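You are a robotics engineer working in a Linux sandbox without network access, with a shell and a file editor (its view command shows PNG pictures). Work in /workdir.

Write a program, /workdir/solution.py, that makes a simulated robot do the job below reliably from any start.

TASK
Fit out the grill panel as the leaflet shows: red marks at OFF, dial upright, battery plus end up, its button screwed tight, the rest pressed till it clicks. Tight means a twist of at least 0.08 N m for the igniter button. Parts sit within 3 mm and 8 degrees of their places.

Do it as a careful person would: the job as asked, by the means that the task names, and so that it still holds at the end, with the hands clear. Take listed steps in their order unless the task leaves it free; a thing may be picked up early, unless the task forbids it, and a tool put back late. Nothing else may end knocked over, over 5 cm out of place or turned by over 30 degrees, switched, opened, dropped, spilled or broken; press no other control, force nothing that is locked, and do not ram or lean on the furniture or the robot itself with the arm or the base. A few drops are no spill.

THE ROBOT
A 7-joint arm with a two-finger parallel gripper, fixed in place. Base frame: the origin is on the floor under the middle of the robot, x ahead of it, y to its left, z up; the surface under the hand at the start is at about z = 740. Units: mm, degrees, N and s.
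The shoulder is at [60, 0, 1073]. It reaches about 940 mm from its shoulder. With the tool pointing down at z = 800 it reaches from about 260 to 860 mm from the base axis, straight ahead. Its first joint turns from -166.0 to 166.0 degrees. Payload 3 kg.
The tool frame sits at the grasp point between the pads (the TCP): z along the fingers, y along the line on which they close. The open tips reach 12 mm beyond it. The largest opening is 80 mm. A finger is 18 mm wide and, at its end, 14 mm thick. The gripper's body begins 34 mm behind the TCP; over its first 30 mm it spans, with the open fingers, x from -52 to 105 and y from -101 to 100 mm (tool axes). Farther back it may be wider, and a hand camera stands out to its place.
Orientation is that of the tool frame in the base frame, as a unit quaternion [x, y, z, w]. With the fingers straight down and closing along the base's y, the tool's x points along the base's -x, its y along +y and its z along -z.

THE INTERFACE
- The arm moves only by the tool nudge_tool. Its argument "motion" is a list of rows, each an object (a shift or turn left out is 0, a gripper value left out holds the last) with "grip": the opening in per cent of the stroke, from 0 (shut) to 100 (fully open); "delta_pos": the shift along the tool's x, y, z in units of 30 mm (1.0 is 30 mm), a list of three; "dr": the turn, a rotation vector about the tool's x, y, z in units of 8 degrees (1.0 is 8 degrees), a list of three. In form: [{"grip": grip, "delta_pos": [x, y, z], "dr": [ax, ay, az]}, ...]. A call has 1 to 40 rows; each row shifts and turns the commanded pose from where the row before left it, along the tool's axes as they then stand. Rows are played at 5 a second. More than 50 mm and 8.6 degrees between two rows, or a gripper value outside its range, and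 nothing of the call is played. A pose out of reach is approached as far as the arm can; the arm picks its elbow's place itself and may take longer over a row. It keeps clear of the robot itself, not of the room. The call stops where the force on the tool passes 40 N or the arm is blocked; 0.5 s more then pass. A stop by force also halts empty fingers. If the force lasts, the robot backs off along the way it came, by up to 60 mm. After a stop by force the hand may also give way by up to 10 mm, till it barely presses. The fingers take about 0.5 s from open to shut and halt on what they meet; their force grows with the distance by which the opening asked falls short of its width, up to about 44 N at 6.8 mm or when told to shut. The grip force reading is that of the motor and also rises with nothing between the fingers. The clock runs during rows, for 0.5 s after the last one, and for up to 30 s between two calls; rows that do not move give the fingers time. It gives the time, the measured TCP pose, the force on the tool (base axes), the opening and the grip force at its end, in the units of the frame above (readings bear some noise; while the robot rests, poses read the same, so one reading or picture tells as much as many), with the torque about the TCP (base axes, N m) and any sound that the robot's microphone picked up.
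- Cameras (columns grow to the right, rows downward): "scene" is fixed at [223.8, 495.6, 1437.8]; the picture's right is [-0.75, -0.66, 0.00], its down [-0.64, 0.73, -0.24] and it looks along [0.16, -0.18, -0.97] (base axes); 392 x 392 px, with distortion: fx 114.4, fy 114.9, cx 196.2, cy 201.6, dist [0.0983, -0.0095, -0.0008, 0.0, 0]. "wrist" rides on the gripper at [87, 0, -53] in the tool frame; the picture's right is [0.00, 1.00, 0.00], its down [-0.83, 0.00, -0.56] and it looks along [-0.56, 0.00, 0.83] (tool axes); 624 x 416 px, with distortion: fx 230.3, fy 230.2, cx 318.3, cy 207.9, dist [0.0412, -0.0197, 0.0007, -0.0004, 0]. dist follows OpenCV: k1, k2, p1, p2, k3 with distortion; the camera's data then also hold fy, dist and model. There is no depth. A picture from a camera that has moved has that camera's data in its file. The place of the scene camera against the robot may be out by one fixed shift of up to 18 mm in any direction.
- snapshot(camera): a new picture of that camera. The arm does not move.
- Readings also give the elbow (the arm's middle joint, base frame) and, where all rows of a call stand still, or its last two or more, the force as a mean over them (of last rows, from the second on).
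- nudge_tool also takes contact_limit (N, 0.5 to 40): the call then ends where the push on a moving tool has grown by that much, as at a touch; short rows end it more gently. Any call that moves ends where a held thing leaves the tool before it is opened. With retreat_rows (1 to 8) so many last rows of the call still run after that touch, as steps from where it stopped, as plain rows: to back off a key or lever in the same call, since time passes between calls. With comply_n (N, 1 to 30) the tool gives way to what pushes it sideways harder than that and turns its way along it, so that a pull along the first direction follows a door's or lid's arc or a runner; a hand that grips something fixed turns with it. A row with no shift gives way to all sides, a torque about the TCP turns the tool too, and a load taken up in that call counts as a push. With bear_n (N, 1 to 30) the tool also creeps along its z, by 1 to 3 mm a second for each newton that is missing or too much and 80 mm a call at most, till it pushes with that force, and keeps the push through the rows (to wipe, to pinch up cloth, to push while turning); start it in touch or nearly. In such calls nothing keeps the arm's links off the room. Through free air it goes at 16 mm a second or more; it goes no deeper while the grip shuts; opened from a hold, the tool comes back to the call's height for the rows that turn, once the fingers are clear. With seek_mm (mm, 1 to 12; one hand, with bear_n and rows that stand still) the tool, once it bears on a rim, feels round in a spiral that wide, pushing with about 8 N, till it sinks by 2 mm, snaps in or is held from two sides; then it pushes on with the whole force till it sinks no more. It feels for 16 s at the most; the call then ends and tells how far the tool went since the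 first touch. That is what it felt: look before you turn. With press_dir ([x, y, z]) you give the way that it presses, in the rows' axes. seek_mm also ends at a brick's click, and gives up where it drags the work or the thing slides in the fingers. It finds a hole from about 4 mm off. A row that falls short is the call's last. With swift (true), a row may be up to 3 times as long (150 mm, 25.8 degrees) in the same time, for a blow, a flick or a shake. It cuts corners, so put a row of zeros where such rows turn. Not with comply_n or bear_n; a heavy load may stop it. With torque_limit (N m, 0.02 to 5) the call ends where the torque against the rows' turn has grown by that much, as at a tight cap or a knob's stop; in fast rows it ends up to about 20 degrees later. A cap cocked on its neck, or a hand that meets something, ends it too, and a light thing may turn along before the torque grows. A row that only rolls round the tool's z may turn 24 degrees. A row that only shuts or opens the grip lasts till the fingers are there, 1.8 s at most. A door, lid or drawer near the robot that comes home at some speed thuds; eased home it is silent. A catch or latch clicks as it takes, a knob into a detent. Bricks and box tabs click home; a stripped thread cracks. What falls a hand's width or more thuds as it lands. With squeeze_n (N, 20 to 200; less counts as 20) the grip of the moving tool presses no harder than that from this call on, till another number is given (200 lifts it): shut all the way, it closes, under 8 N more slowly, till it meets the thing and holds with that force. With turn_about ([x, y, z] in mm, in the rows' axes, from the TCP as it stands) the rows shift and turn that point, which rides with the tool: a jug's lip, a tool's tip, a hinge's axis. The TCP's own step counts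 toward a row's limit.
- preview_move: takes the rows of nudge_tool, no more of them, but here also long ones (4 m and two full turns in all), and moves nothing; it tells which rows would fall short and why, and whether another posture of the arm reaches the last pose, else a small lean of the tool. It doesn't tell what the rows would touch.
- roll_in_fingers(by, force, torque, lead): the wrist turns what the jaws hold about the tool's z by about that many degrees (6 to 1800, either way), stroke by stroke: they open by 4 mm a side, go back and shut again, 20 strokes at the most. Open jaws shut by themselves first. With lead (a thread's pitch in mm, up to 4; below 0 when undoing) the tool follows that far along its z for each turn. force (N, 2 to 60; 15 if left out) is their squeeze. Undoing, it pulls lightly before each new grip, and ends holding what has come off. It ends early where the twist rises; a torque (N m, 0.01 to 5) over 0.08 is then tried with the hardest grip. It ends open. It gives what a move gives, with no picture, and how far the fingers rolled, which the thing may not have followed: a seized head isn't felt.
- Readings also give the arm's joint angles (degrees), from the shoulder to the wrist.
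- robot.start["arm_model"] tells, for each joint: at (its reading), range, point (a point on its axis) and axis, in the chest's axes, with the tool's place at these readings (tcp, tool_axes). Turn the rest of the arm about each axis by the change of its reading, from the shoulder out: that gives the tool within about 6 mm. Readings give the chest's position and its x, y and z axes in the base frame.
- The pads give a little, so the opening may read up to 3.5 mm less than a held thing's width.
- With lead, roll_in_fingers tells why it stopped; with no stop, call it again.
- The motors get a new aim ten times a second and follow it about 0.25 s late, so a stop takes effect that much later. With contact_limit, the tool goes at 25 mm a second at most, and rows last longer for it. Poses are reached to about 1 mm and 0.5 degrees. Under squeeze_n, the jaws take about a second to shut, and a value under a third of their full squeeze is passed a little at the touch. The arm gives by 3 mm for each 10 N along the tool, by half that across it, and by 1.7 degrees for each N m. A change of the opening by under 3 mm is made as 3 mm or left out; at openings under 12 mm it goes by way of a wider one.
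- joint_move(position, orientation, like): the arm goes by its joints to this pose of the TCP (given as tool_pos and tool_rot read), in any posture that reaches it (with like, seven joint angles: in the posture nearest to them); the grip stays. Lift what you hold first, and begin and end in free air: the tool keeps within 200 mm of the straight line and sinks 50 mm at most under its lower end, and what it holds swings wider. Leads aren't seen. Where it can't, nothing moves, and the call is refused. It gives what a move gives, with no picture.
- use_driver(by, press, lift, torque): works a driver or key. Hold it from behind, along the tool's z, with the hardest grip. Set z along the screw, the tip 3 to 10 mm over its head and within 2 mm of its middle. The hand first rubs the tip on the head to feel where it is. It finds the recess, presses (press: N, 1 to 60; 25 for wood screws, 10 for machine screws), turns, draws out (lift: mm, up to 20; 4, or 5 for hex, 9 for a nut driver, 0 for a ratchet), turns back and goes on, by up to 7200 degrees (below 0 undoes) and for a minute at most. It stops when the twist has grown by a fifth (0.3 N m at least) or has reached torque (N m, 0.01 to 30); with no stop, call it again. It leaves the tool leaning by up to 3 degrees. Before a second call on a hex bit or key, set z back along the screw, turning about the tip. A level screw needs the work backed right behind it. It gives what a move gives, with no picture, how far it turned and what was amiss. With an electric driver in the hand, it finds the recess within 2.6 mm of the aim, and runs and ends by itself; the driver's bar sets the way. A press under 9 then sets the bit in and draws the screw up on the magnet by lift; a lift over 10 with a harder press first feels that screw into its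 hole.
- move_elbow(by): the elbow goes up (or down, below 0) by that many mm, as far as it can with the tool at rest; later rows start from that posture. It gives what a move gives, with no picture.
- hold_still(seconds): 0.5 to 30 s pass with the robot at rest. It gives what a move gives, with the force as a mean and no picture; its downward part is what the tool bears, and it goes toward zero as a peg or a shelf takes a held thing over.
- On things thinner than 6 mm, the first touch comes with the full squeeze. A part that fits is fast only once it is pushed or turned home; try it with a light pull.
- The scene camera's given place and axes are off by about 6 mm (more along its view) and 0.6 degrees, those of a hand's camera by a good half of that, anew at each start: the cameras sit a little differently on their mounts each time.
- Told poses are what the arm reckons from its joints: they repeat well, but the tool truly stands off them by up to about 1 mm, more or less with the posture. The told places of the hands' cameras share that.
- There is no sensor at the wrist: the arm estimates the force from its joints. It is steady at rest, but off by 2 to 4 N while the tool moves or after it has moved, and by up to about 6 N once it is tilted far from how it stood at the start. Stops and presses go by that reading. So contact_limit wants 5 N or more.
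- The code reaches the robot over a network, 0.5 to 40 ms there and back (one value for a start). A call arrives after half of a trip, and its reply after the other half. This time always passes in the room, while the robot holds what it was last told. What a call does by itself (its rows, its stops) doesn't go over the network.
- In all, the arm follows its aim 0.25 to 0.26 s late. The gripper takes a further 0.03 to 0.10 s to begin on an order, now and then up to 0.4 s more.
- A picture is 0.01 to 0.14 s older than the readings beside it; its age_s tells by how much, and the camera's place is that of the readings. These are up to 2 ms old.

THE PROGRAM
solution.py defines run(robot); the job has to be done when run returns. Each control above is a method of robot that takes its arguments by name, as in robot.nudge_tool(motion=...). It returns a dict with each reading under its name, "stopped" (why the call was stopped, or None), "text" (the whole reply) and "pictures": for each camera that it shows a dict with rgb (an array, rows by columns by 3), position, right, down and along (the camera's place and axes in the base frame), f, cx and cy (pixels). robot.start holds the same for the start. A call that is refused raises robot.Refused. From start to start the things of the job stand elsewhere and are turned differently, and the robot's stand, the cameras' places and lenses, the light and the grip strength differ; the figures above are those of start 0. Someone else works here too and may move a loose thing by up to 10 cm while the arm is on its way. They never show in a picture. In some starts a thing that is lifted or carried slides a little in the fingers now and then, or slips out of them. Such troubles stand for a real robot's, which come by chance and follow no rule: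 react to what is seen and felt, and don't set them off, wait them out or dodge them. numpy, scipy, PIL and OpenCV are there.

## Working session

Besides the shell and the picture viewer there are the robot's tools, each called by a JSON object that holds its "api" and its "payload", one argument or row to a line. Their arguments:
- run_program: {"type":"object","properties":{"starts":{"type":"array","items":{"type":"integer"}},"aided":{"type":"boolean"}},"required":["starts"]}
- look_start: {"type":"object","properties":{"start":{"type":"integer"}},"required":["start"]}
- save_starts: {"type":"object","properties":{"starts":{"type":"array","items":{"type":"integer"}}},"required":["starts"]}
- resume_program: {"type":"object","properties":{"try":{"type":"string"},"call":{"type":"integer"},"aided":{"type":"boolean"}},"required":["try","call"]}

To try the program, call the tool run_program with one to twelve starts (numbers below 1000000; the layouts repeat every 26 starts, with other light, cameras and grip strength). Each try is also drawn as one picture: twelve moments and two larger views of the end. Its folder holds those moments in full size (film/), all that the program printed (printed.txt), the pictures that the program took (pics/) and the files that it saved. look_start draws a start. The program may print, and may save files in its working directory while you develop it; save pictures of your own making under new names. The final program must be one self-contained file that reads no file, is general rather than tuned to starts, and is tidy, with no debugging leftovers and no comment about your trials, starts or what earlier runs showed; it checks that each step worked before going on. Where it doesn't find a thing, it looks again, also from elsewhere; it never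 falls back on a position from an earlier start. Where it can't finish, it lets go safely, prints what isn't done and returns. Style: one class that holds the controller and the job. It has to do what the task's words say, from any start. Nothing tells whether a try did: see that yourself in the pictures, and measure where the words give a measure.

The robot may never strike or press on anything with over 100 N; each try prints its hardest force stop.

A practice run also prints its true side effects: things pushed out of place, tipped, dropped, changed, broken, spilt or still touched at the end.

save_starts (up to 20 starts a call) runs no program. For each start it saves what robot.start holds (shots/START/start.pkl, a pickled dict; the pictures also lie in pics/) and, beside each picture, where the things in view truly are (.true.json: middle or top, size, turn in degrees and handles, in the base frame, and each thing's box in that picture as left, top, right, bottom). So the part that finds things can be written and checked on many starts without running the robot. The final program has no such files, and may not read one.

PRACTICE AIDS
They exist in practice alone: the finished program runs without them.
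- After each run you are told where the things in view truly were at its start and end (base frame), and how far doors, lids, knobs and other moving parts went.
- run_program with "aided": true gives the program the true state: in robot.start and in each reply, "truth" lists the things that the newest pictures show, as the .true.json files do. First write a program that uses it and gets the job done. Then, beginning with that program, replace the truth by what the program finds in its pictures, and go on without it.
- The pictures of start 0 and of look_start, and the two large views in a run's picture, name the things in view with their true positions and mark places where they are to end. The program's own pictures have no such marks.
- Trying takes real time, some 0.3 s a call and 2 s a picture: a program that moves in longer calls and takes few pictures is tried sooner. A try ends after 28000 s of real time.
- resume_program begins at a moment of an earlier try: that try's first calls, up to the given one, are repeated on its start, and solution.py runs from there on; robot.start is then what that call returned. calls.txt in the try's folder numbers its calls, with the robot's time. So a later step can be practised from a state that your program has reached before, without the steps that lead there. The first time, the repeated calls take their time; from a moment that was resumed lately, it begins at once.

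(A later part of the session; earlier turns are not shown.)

View /tmp/a.png

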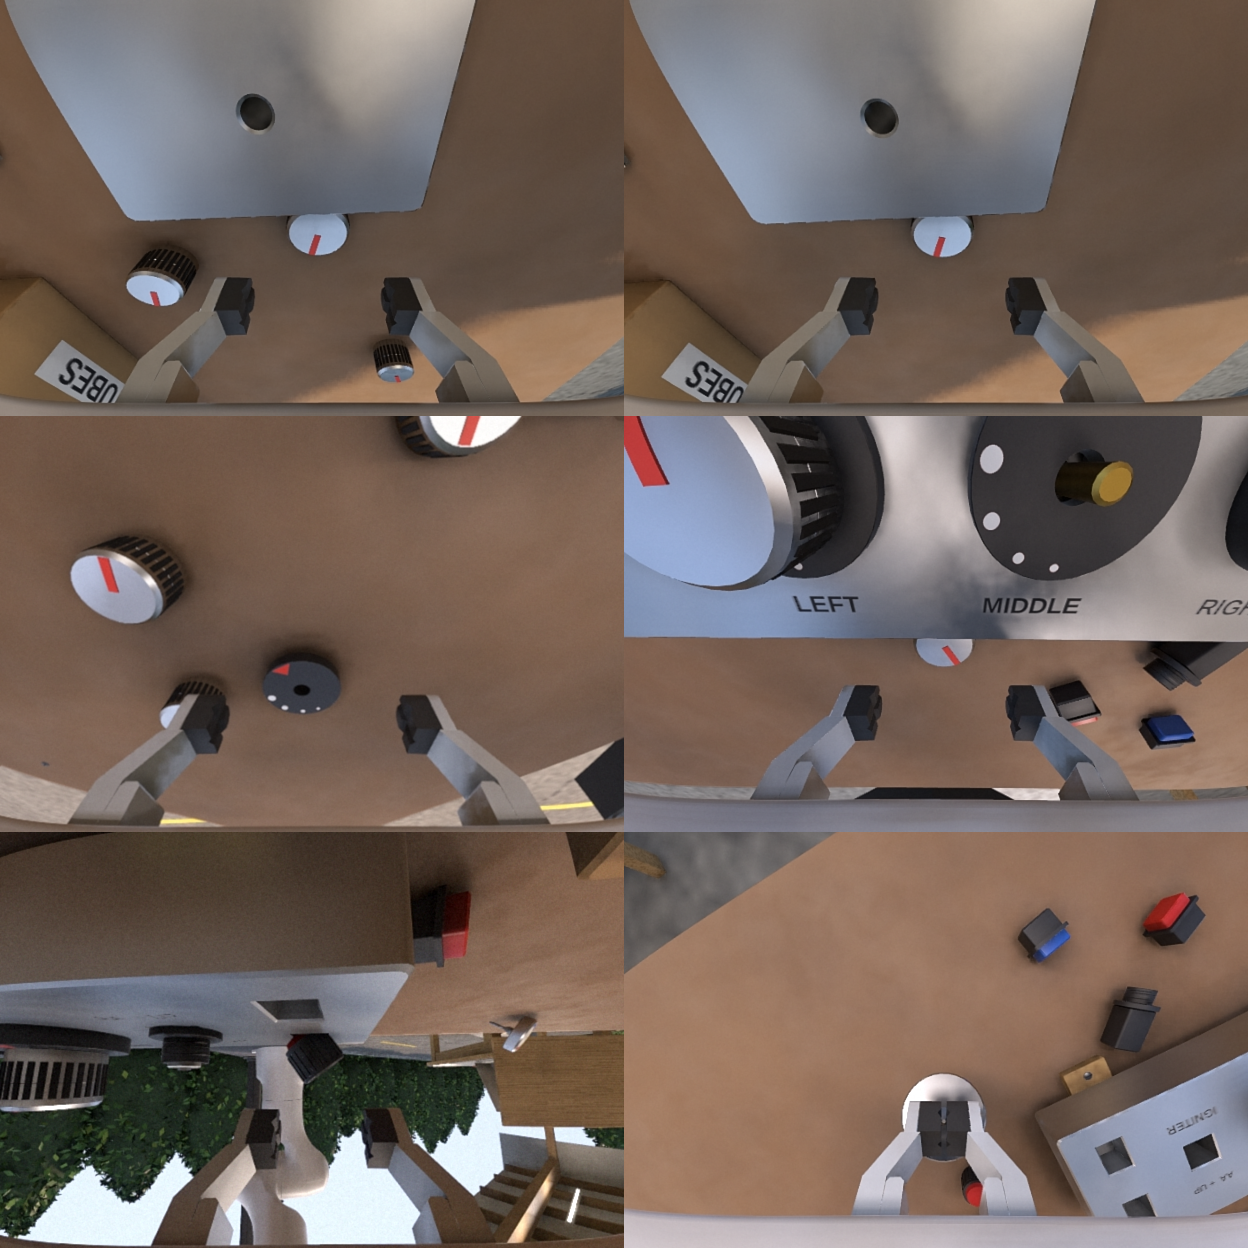

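```bash
cd /workdir && wc -l src/*.py && cat src/a_head.py src/a_models.py src/a_parts.py
```

```text
  121 src/a_head.py
  109 src/a_models.py
  147 src/a_parts.py
  149 src/b_motion.py
  123 src/b_travel.py
  175 src/c_vision.py
  121 src/d_panel.py
  314 src/e_parts.py
  285 src/f_grasp.py
  184 src/g_job.py
 1728 total
"""Fit out the grill panel: bezels, knobs, thermometer, igniter and rockers.

Lengths are in mm, angles in degrees, forces in N. A pose is a 4 x 4 matrix.
The panel's frame has x to the right, y to the back (toward OFF) and z = 0 on
its face. A part's frame has z along the way it is pulled out, z = 0 at its
lower end and y toward its red mark.
"""
import cv2
import numpy as np
from scipy.optimize import least_squares
from scipy.spatial.transform import Rotation

UP = np.array([0.0, 0.0, 1.0])


class Record:
    """A bundle of named values."""

    def __init__(self, **values):
        self.__dict__.update(values)


# ---------------------------------------------------------------- geometry

def unit(v):
    v = np.asarray(v, float)
    return v / np.maximum(np.linalg.norm(v, axis=-1, keepdims=True), 1e-12)


def shift(x, y=None, z=None):
    pose = np.eye(4)
    pose[:3, 3] = x if y is None else (x, y, z)
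    return pose


def turn(x=0.0, y=0.0, z=0.0):
    """The pose that turns by this rotation vector."""
    pose = np.eye(4)
    pose[:3, :3] = cv2.Rodrigues(np.radians([x, y, z], dtype=float))[0]
    return pose


def twist(six):
    return shift(six[:3]) @ turn(*six[3:])


def turn_of(pose):
    return Rotation.from_matrix(pose[:3, :3]).as_rotvec(degrees=True)


def inv(pose):
    out = np.eye(4)
    out[:3, :3] = pose[:3, :3].T
    out[:3, 3] = -pose[:3, :3].T @ pose[:3, 3]
    return out


def apply(pose, points):
    return np.asarray(points, float) @ pose[:3, :3].T + pose[:3, 3]


def heading(v):
    return float(np.degrees(np.arctan2(v[1], v[0])))


def angle(a, b):
    return float(np.degrees(np.arccos(np.clip(unit(a) @ unit(b), -1, 1))))


def wrap(degrees, period=360.0):
    return (degrees + period / 2) % period - period / 2


def gap(a, b):
    """Distance and angle between two poses."""
    return float(np.linalg.norm(a[:3, 3] - b[:3, 3])), float(np.linalg.norm(turn_of(inv(a) @ b)))


# ------------------------------------------------------------------ shapes

TABLE, BLACK, RED, BLUE, YELLOW, WHITE, METAL, WOOD, STEEL, CUT, FLANK, FINGER, RIBS = range(13)


def ring(radius, x=0.0, y=0.0, corners=32):
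    a = np.linspace(0, 2 * np.pi, corners, endpoint=False)
    radius = radius * 2 / (1 + np.cos(np.pi / corners))
    return np.c_[x + radius * np.cos(a), y + radius * np.sin(a)]


def oblong(width, depth, x=0.0, y=0.0):
    return np.array([[1, 1], [-1, 1], [-1, -1], [1, -1]]) * [width / 2, depth / 2] + [x, y]


def bevelled(width, depth, cut):
    """An oblong with its corners cut off."""
    long, wide = oblong(width, depth - 2 * cut), oblong(width - 2 * cut, depth)
    return np.array([long[0], wide[0], wide[1], long[1], long[2], wide[2], wide[3], long[3]])


def divided(outline, pieces):
    """The same outline with more corners, so that it bends with the lens."""
    return np.vstack([np.linspace(a, b, pieces, endpoint=False) for a, b in zip(outline, np.roll(outline, -1, 0))])


def prism(outline, low, high, side, top=None, bottom=None):
    """A convex outline (anticlockwise) drawn out along z; flat, it is a print."""
    outline = np.asarray(outline, float)
    step = np.roll(outline, -1, 0) - outline
    corners = np.vstack([np.c_[outline, np.full(len(outline), z)] for z in (low, high)])
    return Record(outline=outline, normals=np.c_[step[:, 1], -step[:, 0]], corners=corners,
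                  low=low, high=high, side=side, top=side if top is None else top,
                  bottom=side if bottom is None else bottom)


def band(inner, outer, start, end, z, colour, pieces=5):
    """A printed arc, from angle start to angle end."""
    a = np.radians(np.linspace(start, end, pieces + 1))
    rays = np.c_[np.cos(a), np.sin(a)]
    return [prism([p * inner, p * outer, q * outer, q * inner], z, z, colour)
            for p, q in zip(rays, rays[1:])]


def finger_shape(width, side):
    """One finger, drawn out along the tool's x; its outline is in (-z, y) of the tool."""
    def piece(points, half, colour):
        points = np.array(points, float) + [0, width / 2]
        return prism(points if side > 0 else points[::-1] * [1, -1], -half, half, colour)

    return [piece([(-9.4, 9.3), (6.2, 9.3), (6.2, 14.2), (-9.4, 14.2)], 8.8, FINGER),
            piece([(6.2, 7.3), (21, 16.5), (21, 25.5), (6.2, 15.2)], 10.4, FINGER),
            piece([(21, 11.5), (45, 11.5), (45, 25.5), (21, 25.5)], 10.4, FINGER),
            piece([(-9.4, 0), (6.2, 0), (6.2, 2), (-9.4, 2)], 8.8, FLANK),
            piece([(-9.4, 2), (6.2, 2), (6.2, 9.3), (-9.4, 9.3)], 8.8, BLACK)]


PANEL_SIZE = (449.2, 119.0, 55.0)
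VALVES = (-100.0, -20.0, 60.0)
STEM_HEIGHT = 24.0
DIAL_HOLE = -175.0
IGNITER_HOLE = 130.0
ROCKER_HOLES = {"red rocker": (190.0, -28.0), "blue rocker": (190.0, 28.0)}
PANEL = ([prism(divided(oblong(*PANEL_SIZE[:2]), 10), -PANEL_SIZE[2], 0, FLANK, STEEL),
          prism(ring(4.8, DIAL_HOLE, corners=16), 0, 0, BLACK),
          prism(oblong(23.0, 23.0, IGNITER_HOLE), 0, 0, CUT)]
         + [prism(oblong(19.7, 27.3, *hole), 0, 0, CUT) for hole in ROCKER_HOLES.values()]
         + [prism(oblong(31.6, 24.2, x), 0, 0, CUT) for x in VALVES]
         + [prism(ring(3.75, x, corners=16), 0, STEM_HEIGHT, YELLOW) for x in VALVES])

SHINY = (METAL, CUT, FINGER)
EDGE_TRUST = 1.0 - np.eye(16)
for pair, trust in {(METAL, TABLE): 0.4, (METAL, BLACK): 0.3, (METAL, WHITE): 0.3, (FLANK, TABLE): 0.0,
                    (FLANK, BLACK): 0.0, (FLANK, FINGER): 0.0, (YELLOW, CUT): 0.0, (FINGER, TABLE): 0.0}.items():
    EDGE_TRUST[pair] = EDGE_TRUST[pair[::-1]] = trust

JOINT_MARGINS = np.array([[5, -5], [5, -5], [5, -5], [27, -4], [5, -5], [6, -6], [7, -7]], float)
MOUNT = shift(87.9, 1.15, -53.4)
MOUNT[:3, :3] = np.array([[0, 1, 0], [-0.8290, 0, -0.5592], [-0.5592, 0, 0.8290]]).T
MOUNT[:3, :3] = Rotation.from_matrix(MOUNT[:3, :3]).as_matrix()


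def downward(bearing, lean=0.0):
    """Fingers down with the camera behind them, seen along bearing; a lean swings them ahead."""
    return turn(z=bearing) @ turn(y=180 - lean)

COLOURS = {TABLE: (135, 102, 78), BLACK: (45, 45, 48), RED: (200, 45, 40), BLUE: (35, 65, 160),
           YELLOW: (190, 150, 50), WHITE: (210, 210, 212), WOOD: (150, 105, 55), STEEL: (170, 175, 185),
           FLANK: (90, 75, 62), RIBS: (55, 55, 58)}


def block(pose, xs, ys, zs, rounded=False):
    """A box, or a cylinder about z, that spans these ranges of the frame pose."""
    ranges = np.array([xs, ys, zs], float)
    return pose @ shift(ranges.mean(1)), (ranges[:, 1] - ranges[:, 0]) / 2, rounded


def rod(start, end, radius):
    pose = shift(start)
    pose[:3, :3] = Rotation.align_vectors([end - start], [UP])[0].as_matrix()
    return block(pose, (-radius, radius), (-radius, radius), (0, np.linalg.norm(end - start)), True)


def hand_blocks(tool, width):
    half = width / 2
    blocks = [block(tool, (-27, 27), (-106, 106), (-72, -33.5)),
              block(tool, (-36, 36), (-106, 106), (-130, -72)),
              block(tool, (-55, 0), (-23, 23), (-88, -43)),
              block(tool @ shift(87, 0, -53) @ turn(y=-34), (-14, 9.5), (-20, 20), (-30, 4)),
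              block(tool, (20, 95), (-10, 10), (-100, -58)),
              block(tool, (-28, 28), (-105, 80), (-170, -105)),
              block(tool, (-52, 52), (-52, 52), (-275, -100), True)]
    for side in (1, -1):
        blocks += [block(tool, (-9, 9), sorted([side * half, side * (half + 14)]), (-6, 12)),
                   block(tool, (-11, 11), sorted([side * (half + 7), side * (half + 21)]), (-14, -3)),
                   block(tool, (-12, 12), sorted([side * (half + 10), side * (half + 26)]), (-34, -12))]
    return blocks


def clearances(these, those):
    """A lower bound on the distance from each of these blocks to each of those."""
    (pose_a, half_a, round_a), (pose_b, half_b, round_b) = (map(np.array, zip(*b)) for b in (these, those))
    count = (len(these), len(those))
    axes_a = np.broadcast_to(pose_a[:, None, :3, :3].swapaxes(2, 3), count + (3, 3))
    axes_b = np.broadcast_to(pose_b[None, :, :3, :3].swapaxes(2, 3), count + (3, 3))
    between = (pose_b[None, :, :3, 3] - pose_a[:, None, :3, 3])[:, :, None]
    corner = np.clip(between @ axes_a.swapaxes(2, 3), -half_a[:, None, None], half_a[:, None, None]) @ axes_a
    ways = np.concatenate([axes_a, axes_b, between - corner,
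                           np.cross(axes_a[:, :, :, None], axes_b[:, :, None]).reshape(count + (9, 3)),
                           np.cross(axes_b[:, :, 2:], np.cross(between - corner, axes_b[:, :, 2:])),
                           np.cross(axes_a[:, :, 2:], np.cross(between, axes_a[:, :, 2:]))], 2)
    valid = np.linalg.norm(ways, axis=-1) > 1e-3
    ways = unit(ways)
    apart = np.abs((ways * between).sum(-1))
    for axes, half, rounded in ((axes_a, half_a[:, None, None], round_a[:, None, None]),
                                (axes_b, half_b[None, :, None], round_b[None, :, None])):
        spans = np.abs(ways @ axes.swapaxes(2, 3)) * half
        apart -= spans[..., 2] + np.where(rounded, np.hypot(spans[..., 0], spans[..., 1]), spans[..., 0] + spans[..., 1])
    return np.where(valid, apart, -1e3).max(-1)



CALIBRATION_LOOKS = (((0, 0, 0), 250, ((0, 72), (0, 62), (0, 54))),
                     ((-90, 0, 0), 160, ((-80, 62), (-60, 62), (-40, 62))),
                     ((-20, 0, 0), 210, ((180, 75), (160, 80), (-160, 80), (140, 75), (-140, 75))),
                     ((130, 0, 0), 160, ((80, 62), (60, 62), (40, 62))),
                     ((20, 0, 0), 165, ((0, 66), (0, 56))))


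class Failure(Exception):
    """A step did not work."""


def polar(radius, degrees):
    return radius * np.cos(np.radians(degrees)), radius * np.sin(np.radians(degrees))


def rocker_shape(colour):
    return [prism(oblong(18.5, 25.4), 0.5, 18.1, BLACK), prism(bevelled(23.8, 30.7, 1.4), 18.1, 21, BLACK),
            prism(bevelled(18.0, 24.9, 1.6), 21, 29.7, colour)]


SHAPES = {
    "bezel": [prism(oblong(30, 22.6), 0, 5, BLACK), prism(ring(27.5), 5, 15, BLACK),
              prism([(0, 18.2), (7, 26.4), (-7, 26.4)], 15.3, 15.3, RED)]
    + [prism(ring(size, *polar(23.5, a), corners=12), 15.3, 15.3, WHITE)
       for size, a in ((3.0, 170), (2.5, 205), (2.0, 240), (1.5, 270))],
    "knob": [prism(ring(18.8), 0.2, 1.8, METAL), prism(ring(19.35), 1.8, 25.5, RIBS), prism(ring(18.9), 25.5, 26, METAL),
             prism(ring(17.0), 26, 28.1, METAL, STEEL), prism(oblong(4.25, 16.5, 0, 8.7), 28.3, 28.3, RED)],
    "thermometer": [prism(ring(2.0, corners=10), 0, 22, STEEL), prism(ring(4.0, corners=12), 22, 32.8, STEEL),
                    prism(ring(24.85), 32.8, 44.4, METAL), prism(ring(22.9), 44.4, 46, METAL, WHITE)]
    + band(16.7, 20.4, 120, 215, 46.3, BLUE) + band(16.7, 20.4, 35, 120, 46.3, YELLOW)
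    + band(16.7, 20.4, -35, 35, 46.3, RED),
    "housing": [prism(bevelled(21.45, 21.45, 0.95), 0.5, 36.15, BLACK), prism(ring(15.8), 36.15, 39.8, BLACK),
                prism(ring(9.95), 39.8, 51.8, BLACK)],
    "battery": [prism(ring(7.0, corners=16), 0.7, 34.1, BLUE), prism(ring(7.0, corners=16), 34.1, 48.9, WHITE),
                prism(ring(2.65, corners=12), 48.9, 50.5, METAL)],
    "button": [prism(ring(14.3), 0.7, 20.6, BLACK), prism(ring(11.4), 20.6, 22.4, RED),
               prism(ring(10.75), 22.4, 24.6, RED), prism(ring(4.0, corners=12), 24.6, 27, RED)],
    "red rocker": rocker_shape(RED),
    "blue rocker": rocker_shape(BLUE),
    "block": [prism(oblong(140, 50), 0, 38, WOOD)]
    + [prism(ring(size, x, corners=16), 38, 38, BLACK) for size, x in ((7.5, 40), (5, -30))]}

HEIGHTS = {kind: max(solid.high for solid in shape) for kind, shape in SHAPES.items()}
COUNTS = {kind: 3 if kind in ("bezel", "knob") else 1 for kind in SHAPES}
BATTERY_FOOT = 20.0

# The ways a thing can lie: its tilt, its possible spins about its own axis, and the turn
# about the vertical after which it looks the same.
ROLLING = tuple(range(0, 360, 60))
RESTS = {"bezel": ((0, (0,), 360), (90, ROLLING, 360), (180, (0,), 180)),
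         "knob": ((0, (0,), 360), (90, (0, 120, 240), 360), (180, (0,), 1)),
         "thermometer": ((0, (0,), 360), (54, ROLLING, 360), (90, ROLLING, 360), (180, (0,), 1)),
         "housing": ((0, (0,), 90), (83, (0,), 360), (180, (0,), 90)),
         "battery": ((0, (0,), 1), (90, (0,), 360)),
         "button": ((0, (0,), 1), (90, (0,), 360), (180, (0,), 1)),
         "red rocker": ((0, (0,), 180), (81, (0,), 360), (82, (90,), 360), (180, (0,), 180)),
         "block": ((0, (0,), 360),)}
RESTS["blue rocker"] = RESTS["red rocker"]


def corners_of(kind):
    return np.vstack([np.zeros(3)] + [solid.corners for solid in SHAPES[kind]])


def resting(kind, tilt, spin=0.0):
    """The pose of a thing that lies on z = 0 with its middle over the origin."""
    pose = turn(y=-tilt) @ turn(z=spin) @ shift(0, 0, -HEIGHTS[kind] / 2)
    return shift(0, 0, -apply(pose, corners_of(kind))[:, 2].min()) @ pose


def middle_of(thing):
    return apply(thing.pose, [0, 0, HEIGHTS[thing.kind] / 2])


def blocks_of(kind, pose):
    return [block(pose, *zip(solid.corners.min(0), solid.corners.max(0)), len(solid.outline) > 8)
            for solid in SHAPES[kind] if solid.high > solid.low]


# What stands round the panel, on the table under its middle: pose and ranges of each box.
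FURNITURE = ([(shift(-495, 315, 0) @ turn(z=4), (-182, 182), (-112, 112), (0, 81)),
              (shift(525, 325, 0) @ turn(z=-3), (-172, 172), (-122, 122), (0, 71)),
              (shift(5, 165, 0) @ turn(x=54), (-213, 213), (0, 332), (-60, 4)),
              (np.eye(4), (-215, 225), (175, 400), (0, 15)), (np.eye(4), (-215, 225), (260, 400), (0, 130)),
              (np.eye(4), (-900, 900), (450, 500), (0, 400))]
             + [(shift(x, 0, 0), (-23, 23), (-92, 92), (0, 9)) for x in (-164, 164)])
WORK_AREA = ((-660, 660), (-330, 440))

# Each colour as a mixture of (share, means, spreads) in warmth, greenness and brightness,
# all as log ratios to the table round about.
PALE = (1.0, (-0.47, -0.02, 0.45), (0.12, 0.05, 0.33))
TONES = {TABLE: ((0.7, (0, 0, 0), (0.055, 0.04, 0.17)), (0.15, (0, -0.01, -0.4), (0.08, 0.05, 0.25)),
                 (0.05, (-0.14, -0.02, -0.55), (0.06, 0.04, 0.15)), (0.1, (0.1, 0.02, 0.4), (0.12, 0.04, 0.25))),
         BLACK: ((0.7, (-0.44, -0.03, -0.55), (0.11, 0.05, 0.33)), (0.3, (-0.2, -0.02, -1.0), (0.12, 0.06, 0.35))),
         RIBS: ((1.0, (-0.12, -0.02, -0.9), (0.16, 0.06, 0.35)),),
         RED: ((0.55, (0.72, -0.98, -0.1), (0.25, 0.25, 0.4)), (0.25, (0.2, -0.55, 0), (0.25, 0.16, 0.5)),
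               (0.2, (-0.15, -0.3, 0.2), (0.18, 0.09, 0.4))),
         BLUE: ((0.6, (-1.3, -0.26, -0.3), (0.3, 0.15, 0.45)), (0.4, (-0.85, -0.12, -0.7), (0.2, 0.09, 0.4))),
         YELLOW: ((1.0, (0.3, 0.48, 0), (0.22, 0.15, 0.5)),),
         WHITE: (PALE,), STEEL: (PALE,),
         METAL: ((0.5, (-0.42, -0.02, 0.2), (0.16, 0.05, 0.45)), (0.5, (-0.02, 0, -0.2), (0.11, 0.05, 0.25))),
         WOOD: ((1.0, (0.26, 0.14, 0), (0.09, 0.05, 0.33)),)}


# How a part is held. From above: the heights of the TCP on it, the best first. From the side:
# the height of the pads' middle. For both, the widths across its x and y; a round part has one.
GRIPS = {"bezel": Record(above=(20.5, 23), above_widths=(55,), side=11, side_widths=(55,)),
         "knob": Record(above=(21, 26, 30), above_widths=(38,), side=16, side_widths=(38,)),
         "thermometer": Record(above=(47,), above_widths=(50,), side=40, side_widths=(50,)),
         "housing": Record(above=(53.5,), above_widths=(20,), side=22, side_widths=(22, 22)),
         "battery": Record(above=(51,), above_widths=(14,), side=45, side_widths=(14,)),
         "button": Record(above=(19, 23, 26), above_widths=(28,), side=13, side_widths=(28,)),
         "red rocker": Record(above=(34.5,), above_widths=(18, 25), side=19.5, side_widths=(24, 31))}
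GRIPS["blue rocker"] = GRIPS["red rocker"]
STANDOFF = 50.0
TIP = 12.7
LOW_FLIGHT = 35.0

# How a part sits in the panel: the level of its lower end at home, where the hand leaves it
# and where it would meet a rim; the turns that are right; how far the hand may lean on it.
SEATS = {"bezel": Record(home=-5.0, left=-5.0, rim=0.0, yaws=(0,), lean=0),
         "knob": Record(home=10.0, left=10.0, rim=STEM_HEIGHT, yaws=(0,), lean=0),
         "thermometer": Record(home=-31.0, left=-31.0, rim=0.0, yaws=(0,), lean=36),
         "housing": Record(home=-35.0, left=-35.0, rim=0.0, yaws=(0, 90, 180, 270), lean=0),
         "battery": Record(home=-30.0, left=-18.0, rim=17.0, yaws=range(0, 360, 30), lean=50),
         "button": Record(home=5.5, left=11.5, rim=17.0, yaws=range(0, 360, 30), lean=0),
         "red rocker": Record(home=-17.2, left=-17.2, rim=0.0, yaws=(0, 180), lean=0)}
SEATS["blue rocker"] = SEATS["red rocker"]
STEPS = ([(kind, (x, 0.0)) for kind in ("bezel", "knob") for x in VALVES] + [("thermometer", (DIAL_HOLE, 0.0))]
         + [(kind, (IGNITER_HOLE, 0.0)) for kind in ("housing", "battery", "button")] + list(ROCKER_HOLES.items()))
THREAD_PITCH = 2.0
TIGHT = 0.2

# Where the table is looked over from: spots in the panel's frame, and ways to look at them.
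FROM_BEHIND = [(180, 90), (160, 90), (-160, 90), (135, 90), (-135, 90), (0, 80), (0, 70), (0, 60)]
FROM_FRONT = [(0, 80), (0, 68)] + FROM_BEHIND
FROM_MIDDLE = [[(side * bearing, steepness) for steepness in (70, 58, 48) for bearing in (70, 45, 100, 20)]
               for side in (-1, 1)]
SURVEYS = ([((370, 20), 350, FROM_BEHIND), ((300, -170), 350, FROM_FRONT), ((0, -100), 350, FROM_BEHIND),
            ((-300, -170), 350, FROM_FRONT), ((-370, 20), 350, FROM_BEHIND)],
           [((-420, -150), 300, FROM_MIDDLE[1]), ((-380, 130), 300, FROM_MIDDLE[1]), ((-130, -190), 300, FROM_MIDDLE[0]),
            ((-100, 90), 260, FROM_FRONT), ((100, 90), 260, FROM_FRONT), ((130, -190), 300, FROM_MIDDLE[1]),
            ((380, 130), 300, FROM_MIDDLE[0]), ((420, -150), 300, FROM_MIDDLE[0])])

FINGER_BLOCKS = slice(7, 13)
HAND_MARGINS = np.array([3.0] * 7 + [0.5, 1.0, 2.0] * 2)[:, None]


def shape_above(kind, level):
    """The shape of a part, less what is hidden below this level of its own."""
    return [prism(solid.outline, max(solid.low, level), solid.high, solid.side, solid.top)
            for solid in SHAPES[kind] if solid.high > level + 0.1]


FITTED_SHAPES = {kind: shape_above(kind, (seat.rim if kind == "battery" else 0) - seat.home)
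                 for kind, seat in SEATS.items()}
BATTERY_IN_BLOCK = shape_above("battery", HEIGHTS["block"] - BATTERY_FOOT)
```

```bash
cd /workdir && cat src/b_motion.py src/b_travel.py src/c_vision.py
```

```text
class GrillPanelFitter:
    """The controller of the arm, its sight and the job."""

    def __init__(self, robot):
        self.robot = robot
        self.reply = robot.start
        self.mount_error = np.eye(4)
        self.table_z = 740.0
        self.panel = None
        self.furniture = []
        self.things = []
        self.gone = []
        self.fitted = []
        self.held = None
        self.dropped = None
        self.sounds = ""
        model = robot.start["arm_model"]
        chest = np.array(robot.start["chest position"], float)
        home = shift(np.array(model["tcp"]) + chest)
        home[:3, :3] = Rotation.from_matrix(np.array(model["tool_axes"]).T).as_matrix()
        self.arm = Record(at=np.array(model["at"], float), limits=np.array(model["range"], float),
                          points=np.array(model["point"]) + chest, axes=unit(model["axis"]), home=home)
        self.shoulder = self.arm.points[0]

    # ------------------------------------------------------------ readings

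    @property
    def tool(self):
        pose = shift(self.reply["tool_pos"])
        pose[:3, :3] = Rotation.from_quat(self.reply["tool_rot"]).as_matrix()
        return pose

    @property
    def joints(self):
        return np.array(self.reply["joint angles"], float)

    @property
    def width(self):
        return float(self.reply["grip_width"])

    def call(self, name, **arguments):
        """Use one of the robot's controls, note what is heard, and watch the hold on the part."""
        try:
            self.reply = getattr(self.robot, name)(**arguments)
        except self.robot.Refused as refusal:
            raise Failure(f"a move was refused: {refusal}") from refusal
        self.sounds += "".join(line for line in self.reply["text"].splitlines() if line.startswith("heard"))
        if self.held is not None and self.width < self.held.width - 5:
            self.dropped, self.held = Record(kind=self.held.kind, pose=self.tool @ self.held.pose), None
            raise Failure(f"the {self.dropped.kind} slipped out of the fingers")
        return self.reply

    def look(self, camera="wrist"):
        picture = self.robot.snapshot(camera=camera)["pictures"][camera]
        return self.make_view(picture, camera == "wrist")

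    # ---------------------------------------------------------- kinematics

    def forward(self, joints):
        """The tool's pose, and a point and the direction of each joint's axis."""
        pose, points, axes = np.eye(4), [], []
        for point, axis, by in zip(self.arm.points, self.arm.axes, np.radians(joints - self.arm.at)):
            points.append(apply(pose, point))
            axes.append(pose[:3, :3] @ axis)
            step = np.eye(4)
            step[:3, :3] = cv2.Rodrigues(axis * by)[0]
            step[:3, 3] = point - step[:3, :3] @ point
            pose = pose @ step
        return pose @ self.arm.home, np.array(points), np.array(axes)

    def solve(self, target, seed):
        """Joint angles near the seed that reach the target, or None."""
        low, high = (self.arm.limits + JOINT_MARGINS).T
        joints = np.clip(seed, low, high)
        for step in range(40):
            pose, points, axes = self.forward(joints)
            error = np.r_[(target[:3, 3] - pose[:3, 3]) / 300,
                          cv2.Rodrigues(target[:3, :3] @ pose[:3, :3].T)[0].ravel()]
            size = np.linalg.norm(error)
            if size < 1e-3 and step > 5:
                return joints
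            if step == 20 and size > 0.08:
                return None
            jacobian = np.vstack([np.cross(axes, pose[:3, 3] - points).T / 300, axes.T])
            inverse = jacobian.T @ np.linalg.inv(jacobian @ jacobian.T + (1e-4 + 0.02 * size) * np.eye(6))
            ease = (np.maximum(low + 20 - joints, 0) - np.maximum(joints - high + 20, 0)) * 0.5
            ease[2] -= 0.15 * joints[2]
            change = np.degrees(inverse @ error) + (ease - inverse @ (jacobian @ ease)) * (step < 14)
            joints = np.clip(joints + change * min(1, 25 / max(np.abs(change).max(), 1e-9)), low, high)
        return None

    def postures(self, target):
        """Postures with the elbow up that reach the target; near the shoulder the wrist swings aside."""
        reach = np.linalg.norm(apply(target, [0, 0, -207]) - self.shoulder)
        if reach > 800:
            return
        bearing = heading(target[:3, 3] - self.shoulder)
        roll = bearing - heading(np.cross(target[:3, 1], UP))
        side = (turn(z=-bearing) @ target)[1, 2]
        seeds = [(bearing - swivel - 20 * side, 25, swivel, 110, 60 * side, 50, roll) for swivel in (0, 35, -35)]
        aside = [(bearing + swing / 6, 15, 0, 155, swing, 10, roll - 0.85 * swing) for swing in (80, -80)]
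        for seed in aside + seeds if reach < 350 else seeds + aside if reach < 400 else seeds:
            joints = self.solve(target, np.r_[seed[:6], wrap(seed[6] + 45) - 45])
            if joints is not None and abs(joints[2]) < 70 and abs(joints[4]) < 150 and joints[1] > -45:
                yield joints

    def posture(self, target):
        return next(self.postures(target), None)

    def strain(self, joints):
        """How awkward a posture is: 0 when easy, about 1 when near a limit."""
        low, high = (self.arm.limits + JOINT_MARGINS).T
        near = np.maximum(1 - np.minimum(joints - low, high - joints) / 20, 0)
        return float((near ** 2).sum() + (joints[2] / 90) ** 2 + (joints[4] / 130) ** 2)

    def go_by_joints(self, target, joints):
        self.call("joint_move", position=target[:3, 3].tolist(), like=joints.tolist(),
                  orientation=Rotation.from_matrix(target[:3, :3]).as_quat().tolist())
        if gap(self.tool, target)[0] > 10:
            raise Failure(f"the hand did not get to its place: {self.reply['stopped']}")

    def rows_to(self, target, step):
        """Rows for a straight move of the tool."""
        move = inv(self.tool) @ target
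        way, spin = move[:3, 3], turn_of(move)
        count = max(1, int(np.ceil(max(np.linalg.norm(way) / step, np.linalg.norm(spin) / 6))))
        return [{"delta_pos": (turn(*(spin * k / count))[:3, :3].T @ way / count / 30).tolist(),
                 "dr": (spin / count / 8).tolist()} for k in range(count)]

    def glide(self, target, step=30.0, **options):
        """Move straight to the target; True if nothing stopped the move."""
        rows = self.rows_to(target, step)
        for first in range(0, len(rows), 40):
            if self.call("nudge_tool", motion=rows[first:first + 40], **options)["stopped"]:
                return False
        return True

    def close_in(self, target, way, distances, contact_limit):
        """Near the target in stages, from the side way; each takes out the error left by the last."""
        return all(self.glide(shift(way * distance) @ target, 4.0, contact_limit=contact_limit) for distance in distances)

    def bear(self, force, rows=6, **options):
        """Push straight down with this force."""
        self.call("nudge_tool", motion=[{}] * rows, bear_n=force, press_dir=(-self.tool[2, :3]).tolist(), **options)

    def open_to(self, width):
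        self.call("nudge_tool", motion=[{"grip": float(np.clip(width / 0.8, 0, 100))}])

    # ------------------------------------------------------ keeping clear

    def arm_blocks(self, joints):
        _, points, axes = self.forward(joints)
        return [rod(points[3], points[5], 85),
                rod(points[5] - 70 * axes[5], points[5] + 70 * axes[5], 62),
                rod(points[5] - 135 * axes[5], points[5] + 135 * axes[5], 45),
                rod(points[1], points[3], 80)]

    def room(self, tool, obstacles, width=None, joints=None, load=()):
        """The least clearance of the hand, the arm and the load (blocks in the tool's frame)."""
        blocks = hand_blocks(tool, self.width if width is None else width)
        blocks += [(tool @ pose, half, rounded) for pose, half, rounded in load]
        if joints is not None:
            blocks += self.arm_blocks(joints)
        return float(clearances(blocks, obstacles).min())

    def sweep_is_clear(self, start, end, obstacles, load):
        """Whether the straight way between two postures keeps well off everything."""
        count = int(np.abs(end - start).max() / 4) + 3
        for share in np.linspace(0, 1, count):
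            joints = start + (end - start) * share
            wanted = 12 + min(25 * min(share, 1 - share) * count / 4, 13)
            if self.room(self.forward(joints)[0], obstacles, joints=joints, load=load) < wanted:
                return False
        return True

    def stations(self, tool, joints, obstacles, load):
        """Poses in free air, with their postures, from which a straight move reaches the tool's pose."""
        inward = unit((self.shoulder - tool[:3, 3]) * [1, 1, 0])
        floor = min(self.room(tool, obstacles, load=load), 3.0) - 1.5
        found = []
        for way in (UP, -tool[:3, 2], unit(UP + inward)):
            posture = joints
            for length in (0, 15, 30, 50, 70, 100, 130, 160):
                pose = shift(way * length) @ tool
                posture = self.solve(pose, posture) if length else posture
                if posture is None or np.abs(posture - joints).max() > 50:
                    break
                clear = self.room(pose, obstacles, joints=posture, load=load)
                if clear < floor and length:
                    break
                clear = min(clear, self.room(pose, [self.layer(LOW_FLIGHT)], load=load))
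                if clear > 13 and length in (0, 30, 70, 100, 160) and (length or not found):
                    found.append((length, pose, posture))
        return sorted(found, key=lambda station: station[0])

    def travel(self, target, joints=None):
        """Bring the tool to a pose near the work, round all that is known to be in the way."""
        joints = self.posture(target) if joints is None else joints
        if joints is None:
            raise Failure("a pose is out of reach")
        obstacles, load = self.obstacles(), self.load()
        starts = self.stations(self.tool, self.joints, obstacles, load)
        for _ in range(3):
            if not starts:
                self.glide(shift(0, 0, 35) @ self.tool, 5, contact_limit=20)
                starts = self.stations(self.tool, self.joints, obstacles, load)
        ends = self.stations(target, joints, obstacles, load)
        pairs = sorted(((a, b) for a in starts for b in ends), key=lambda pair: pair[0][0] + pair[1][0])
        for detour in (False, True):
            for (rise, first, start), (descent, last, end) in pairs:
                way = [start] + [self.tucked(q) for q in (start, end) if detour] + [end]
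                if all(self.sweep_is_clear(a, b, obstacles + [self.layer(LOW_FLIGHT)], load) for a, b in zip(way, way[1:])):
                    if rise:
                        self.move(first)
                    self.sweep(way, last)
                    if descent:
                        self.move(target)
                    return
        raise Failure("no clear way to a pose")

    @staticmethod
    def tucked(joints):
        """A posture with the hand high and near, on the same side."""
        return np.array([joints[0] + joints[2] * np.cos(np.radians(joints[1])), -5, 0, 140, 0, 45, joints[6]])

    def sweep(self, way, last):
        for start, end in zip(way, way[1:]):
            count = int(np.max(np.abs(end - start) / [50, 40, 60, 50, 70, 70, 170])) + 1
            for share in np.arange(1, count + 1) / count:
                joints = start + (end - start) * share
                self.go_by_joints(last if end is way[-1] and share == 1 else self.forward(joints)[0], joints)

    def move(self, target, step=25.0):
        if not self.glide(target, step):
            raise Failure("the hand was stopped on its way: " + self.reply["stopped"])

    def aim(self, point, distance, choices):
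        """A pose and posture from which the wrist camera has a free view of the point.

        The choices are pairs of the bearing of the view and its steepness, best first.
        """
        obstacles, load = self.obstacles(), self.load()
        for bearing, steepness in choices:
            tool = downward(bearing, 56 - steepness)
            tool = shift(point - apply(tool @ MOUNT, [0, 0, distance])) @ tool
            sight = rod(*apply(tool @ MOUNT, [[0, 0, 0], [0, 0, distance - 45]]), 8)
            if self.room(tool, obstacles, load=load) > 15 and clearances([sight], self.furniture).min() > 0:
                joints = self.posture(tool)
                if joints is not None and self.room(tool, obstacles, joints=joints, load=load) > 15:
                    return tool, joints
        return None

    def look_at(self, point, distance, choices):
        aim = self.aim(point, distance, choices)
        if aim is None:
            return None
        self.travel(*aim)
        return self.look()

    def layer(self, height):
        """The table and the air over it up to this height."""
        return block(np.eye(4), (-2000, 2000), (-2000, 2000), (self.table_z - 1000, self.table_z + height))

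    def obstacles(self, without=None):
        """Blocks for all that is known to be in the way, the table first."""
        return [self.layer(0)] + self.furniture + [b for thing in self.things + self.fitted if thing is not without
                                                   for b in blocks_of(thing.kind, thing.pose)]

    def load(self):
        return [] if self.held is None else blocks_of(self.held.kind, self.held.pose)

    # ------------------------------------------------------------- cameras

    def make_view(self, picture, wrist=True):
        told = np.eye(4)
        axes = np.array([picture["right"], picture["down"], picture["along"]], float).T
        told[:3, :3] = Rotation.from_matrix(axes).as_matrix()
        told[:3, 3] = picture["position"]
        lens = np.array([[picture["f"], 0, picture["cx"]],
                         [0, picture.get("fy", picture["f"]), picture["cy"]], [0, 0, 1.0]])
        return Record(rgb=np.asarray(picture["rgb"], np.float32), told=told, lens=lens, wrist=wrist,
                      dist=np.array(picture.get("dist", np.zeros(5)), float),
                      tool=self.tool, width=self.width, odds=None)

    def camera(self, view):
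        return view.told @ self.mount_error if view.wrist else view.told

    @staticmethod
    def project(view, points):
        """Pixels of points given in the camera's frame."""
        xy = points[..., :2] / np.maximum(points[..., 2:], 5.0)
        x, y = xy[..., 0], xy[..., 1]
        k1, k2, p1, p2, k3 = view.dist
        r2 = np.minimum(x * x + y * y, 3.5 if view.wrist else 7.0)
        gain = 1 + r2 * (k1 + r2 * (k2 + r2 * k3))
        u = x * gain + 2 * p1 * x * y + p2 * (r2 + 2 * x * x)
        v = y * gain + 2 * p2 * x * y + p1 * (r2 + 2 * y * y)
        return np.stack([u * view.lens[0, 0] + view.lens[0, 2], v * view.lens[1, 1] + view.lens[1, 2]], -1)

    def pixels(self, view, points):
        return self.project(view, apply(inv(self.camera(view)), points))

    def on_plane(self, view, pixels, z):
        """Where the rays through these pixels meet the level z."""
        flat = cv2.undistortPoints(np.asarray(pixels, float).reshape(-1, 1, 2), view.lens, view.dist)[:, 0]
        camera = self.camera(view)
        rays = np.c_[flat, np.ones(len(flat))] @ camera[:3, :3].T
        return camera[:3, 3] + rays * ((z - camera[2, 3]) / np.minimum(rays[:, 2:], -1e-3))

    @staticmethod
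    def sample(image, pixels):
        pixels = pixels.astype(np.float32)
        return cv2.remap(image, pixels[..., 0], pixels[..., 1], cv2.INTER_LINEAR, borderMode=cv2.BORDER_REPLICATE)

    def draw(self, view, canvas, solids, local, origin=(0, 0), scale=1, first=None):
        """Paint a body's colours; local is its pose in the camera's frame.

        With first, each solid's number (counted from there) goes into the bits above the colour.
        """
        eye = inv(local)[2, 3]
        depth = [max(s.low - eye, eye - s.high, 0) - 1e-3 * (s.low == s.high) for s in solids]
        pixels = self.project(view, apply(local, np.vstack([s.corners for s in solids])))
        pixels = np.rint(((pixels - origin + 0.5) * scale - 0.5) * 16).astype(np.int32)
        ends = np.cumsum([0] + [len(s.corners) for s in solids])
        for k in np.argsort(np.negative(depth), kind="stable"):
            solid, corners = solids[k], pixels[ends[k]:ends[k + 1]]
            number, half = 0 if first is None else (first + int(k)) * 16, len(solid.outline)
            if solid.low < solid.high:
                cv2.fillConvexPoly(canvas, cv2.convexHull(corners), number + solid.side, shift=4)
                if eye < solid.low and solid.bottom != solid.side:
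                    cv2.fillConvexPoly(canvas, corners[:half], number + solid.bottom, shift=4)
            if eye > solid.high and (solid.top != solid.side or solid.low == solid.high):
                cv2.fillConvexPoly(canvas, corners[half:], number + solid.top, shift=4)

    def fingers(self, view):
        """The fingers as bodies in the base frame, for a wrist picture."""
        if not view.wrist:
            return []
        return [(finger_shape(view.width, side), view.tool @ turn(y=90)) for side in (1, -1)]

    def render(self, view, bodies, scale=1, numbered=False):
        """Colours of the bodies, each painted over those before it."""
        height, width = view.rgb.shape[:2]
        canvas = np.zeros((height * scale, width * scale), np.int32)
        to_camera, count = inv(self.camera(view)), 1
        for solids, pose in bodies:
            self.draw(view, canvas, solids, to_camera @ pose, scale=scale, first=count if numbered else None)
            count += len(solids)
        return canvas

    # ------------------------------------------------------- fitting edges

    @staticmethod
    def outline(solid, eye, spacing):
        """Points and directions of the edges of a solid that stand out, seen from eye."""
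        count = len(solid.outline)
        low, high = solid.corners[:count], solid.corners[count:]
        facing = np.einsum("ij,ij->i", solid.normals, eye[:2] - solid.outline) > 0
        if solid.low == solid.high:
            spans = [(high, np.roll(high, -1, 0), np.full(count, eye[2] > solid.high))]
        else:
            above, below = eye[2] > solid.high, eye[2] < solid.low
            spans = [(high, np.roll(high, -1, 0), (facing != above) | facing & (solid.top != solid.side)),
                     (low, np.roll(low, -1, 0), (facing != below) | facing & (solid.bottom != solid.side)),
                     (low, high, facing != np.roll(facing, 1))]
        start = np.vstack([a[seen] for a, _, seen in spans])
        step = np.vstack([(b - a)[seen] for a, b, seen in spans])
        pieces = np.ceil(np.linalg.norm(step, axis=1) / spacing).astype(int)
        edge = np.repeat(np.arange(len(step)), pieces)
        share = (np.arange(len(edge)) - (np.cumsum(pieces) - pieces)[edge] + 0.5) / pieces[edge]
        return start[edge] + step[edge] * share[:, None], unit(step)[edge]

    def find_edges(self, view, body, behind, before, reach):
        """Match the visible edges of a body with edges in the picture, up to reach pixels away."""
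        solids, pose = body
        local = inv(self.camera(view)) @ pose
        eye = inv(local)[:3, 3]
        canvas = self.render(view, behind + [body] + before, scale=2, numbered=True)
        spacing = 2.0 * np.linalg.norm(eye - solids[0].corners.mean(0)) / view.lens[0, 0]
        found = [self.outline(solid, eye, spacing) for solid in solids]
        number = 1 + sum(len(s) for s, _ in behind) + np.repeat(np.arange(len(found)), [len(p) for p, _ in found])
        points, along = (np.vstack(column) for column in zip(*found))
        at = self.project(view, apply(local, points))
        along = unit(self.project(view, apply(local, points + 0.1 * along)) - at)
        across = np.c_[along[:, 1], -along[:, 0]]
        size = np.array(view.rgb.shape[1::-1])
        keep = np.all((at > reach + 3) & (at < size - reach - 4), 1) & (apply(local, points)[:, 2] > 30)
        points, number, at, along, across = (a[keep] for a in (points, number, at, along, across))
        left, right = (canvas[tuple(np.rint((at + side * across) * 2 + 0.5).astype(int).T[::-1])]
                       for side in (-1.1, 1.1))
        trust = EDGE_TRUST[left % 16, right % 16] * ((left // 16 == number) | (right // 16 == number))
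        keep = trust > 0
        points, at, along, across, trust = (a[keep] for a in (points, at, along, across, trust))
        left, right, number = left[keep] % 16, right[keep] % 16, number[keep] - 1 - sum(len(s) for s, _ in behind)
        if not len(points):
            return Record(points=points, at=at, across=across, weight=trust, trust=trust, solid=number)

        steps = np.arange(-reach - 1, reach + 1.01, 0.5)
        line = at[:, None] + steps[:, None] * across[:, None]
        profile = sum(self.sample(view.rgb, line + d * along[:, None]) for d in (-1, 0, 1)) / 3
        slope = profile[:, 2:] - profile[:, :-2]
        strength = np.linalg.norm(slope, axis=2)
        for a, b in set(zip(left, right)):
            if a not in SHINY and b not in SHINY:
                pair = (left == a) & (right == b)
                way = unit(self.usual_colour(view, b) - self.usual_colour(view, a))
                strength[pair] = slope[pair] @ way
        steps = steps[1:-1]
        best = 1 + np.argmax((strength * np.exp(-0.5 * (steps / reach) ** 2))[:, 1:-1], 1)
        a, b, c = (strength[np.arange(len(best)), best + d] for d in (-1, 0, 1))
        offset = steps[best] + 0.25 * np.clip((a - c) / np.minimum(a - 2 * b + c, -1e-6), -2, 2)
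        contrast = b / (profile.mean((1, 2)) + 30)
        weight = trust * np.clip((contrast - 0.02) / 0.1, 0, 1) * (b >= 0.9 * np.maximum(a, c))
        return Record(points=points, at=at + offset[:, None] * across, across=across, weight=weight, trust=trust,
                      solid=number)

    def misfit(self, view, edges, local):
        """How far, in pixels, the matched edges lie from those of the body at this pose."""
        return np.einsum("ij,ij->i", self.project(view, apply(local, edges.points)) - edges.at, edges.across)

    @staticmethod
    def robust(misfit, weight, scale):
        return weight * np.sign(misfit) * scale * np.sqrt(np.log1p((misfit / scale) ** 2))

    def fit_edges(self, views, solids, pose_of, spread, behind=(), before=None, reaches=(4, 2, 1.5)):
        """Fit pose_of(numbers) to the pictures; spread is how far each number may be from 0.

        Gives the pose and the share of the body's edges that were found in their place.
        """
        numbers, share = np.zeros(len(spread)), 0.0
        for reach in reaches:
            matched = [(view, inv(self.camera(view)), self.find_edges(
                view, (solids, pose_of(numbers)), list(behind),
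                self.fingers(view) if before is None else before, reach)) for view in views]

            def misfits(x):
                pose = pose_of(x)
                return np.concatenate([self.misfit(v, e, to_camera @ pose) for v, to_camera, e in matched])

            weight = np.concatenate([e.weight for _, _, e in matched])
            trust = np.concatenate([e.trust for _, _, e in matched])
            numbers = least_squares(lambda x: np.r_[self.robust(misfits(x), weight, reach / 3), x / spread],
                                    numbers, x_scale=spread, max_nfev=15).x
            share = (weight * (np.abs(misfits(numbers)) < 0.8)).sum() / max(trust.sum(), 10)
        return pose_of(numbers), share
```

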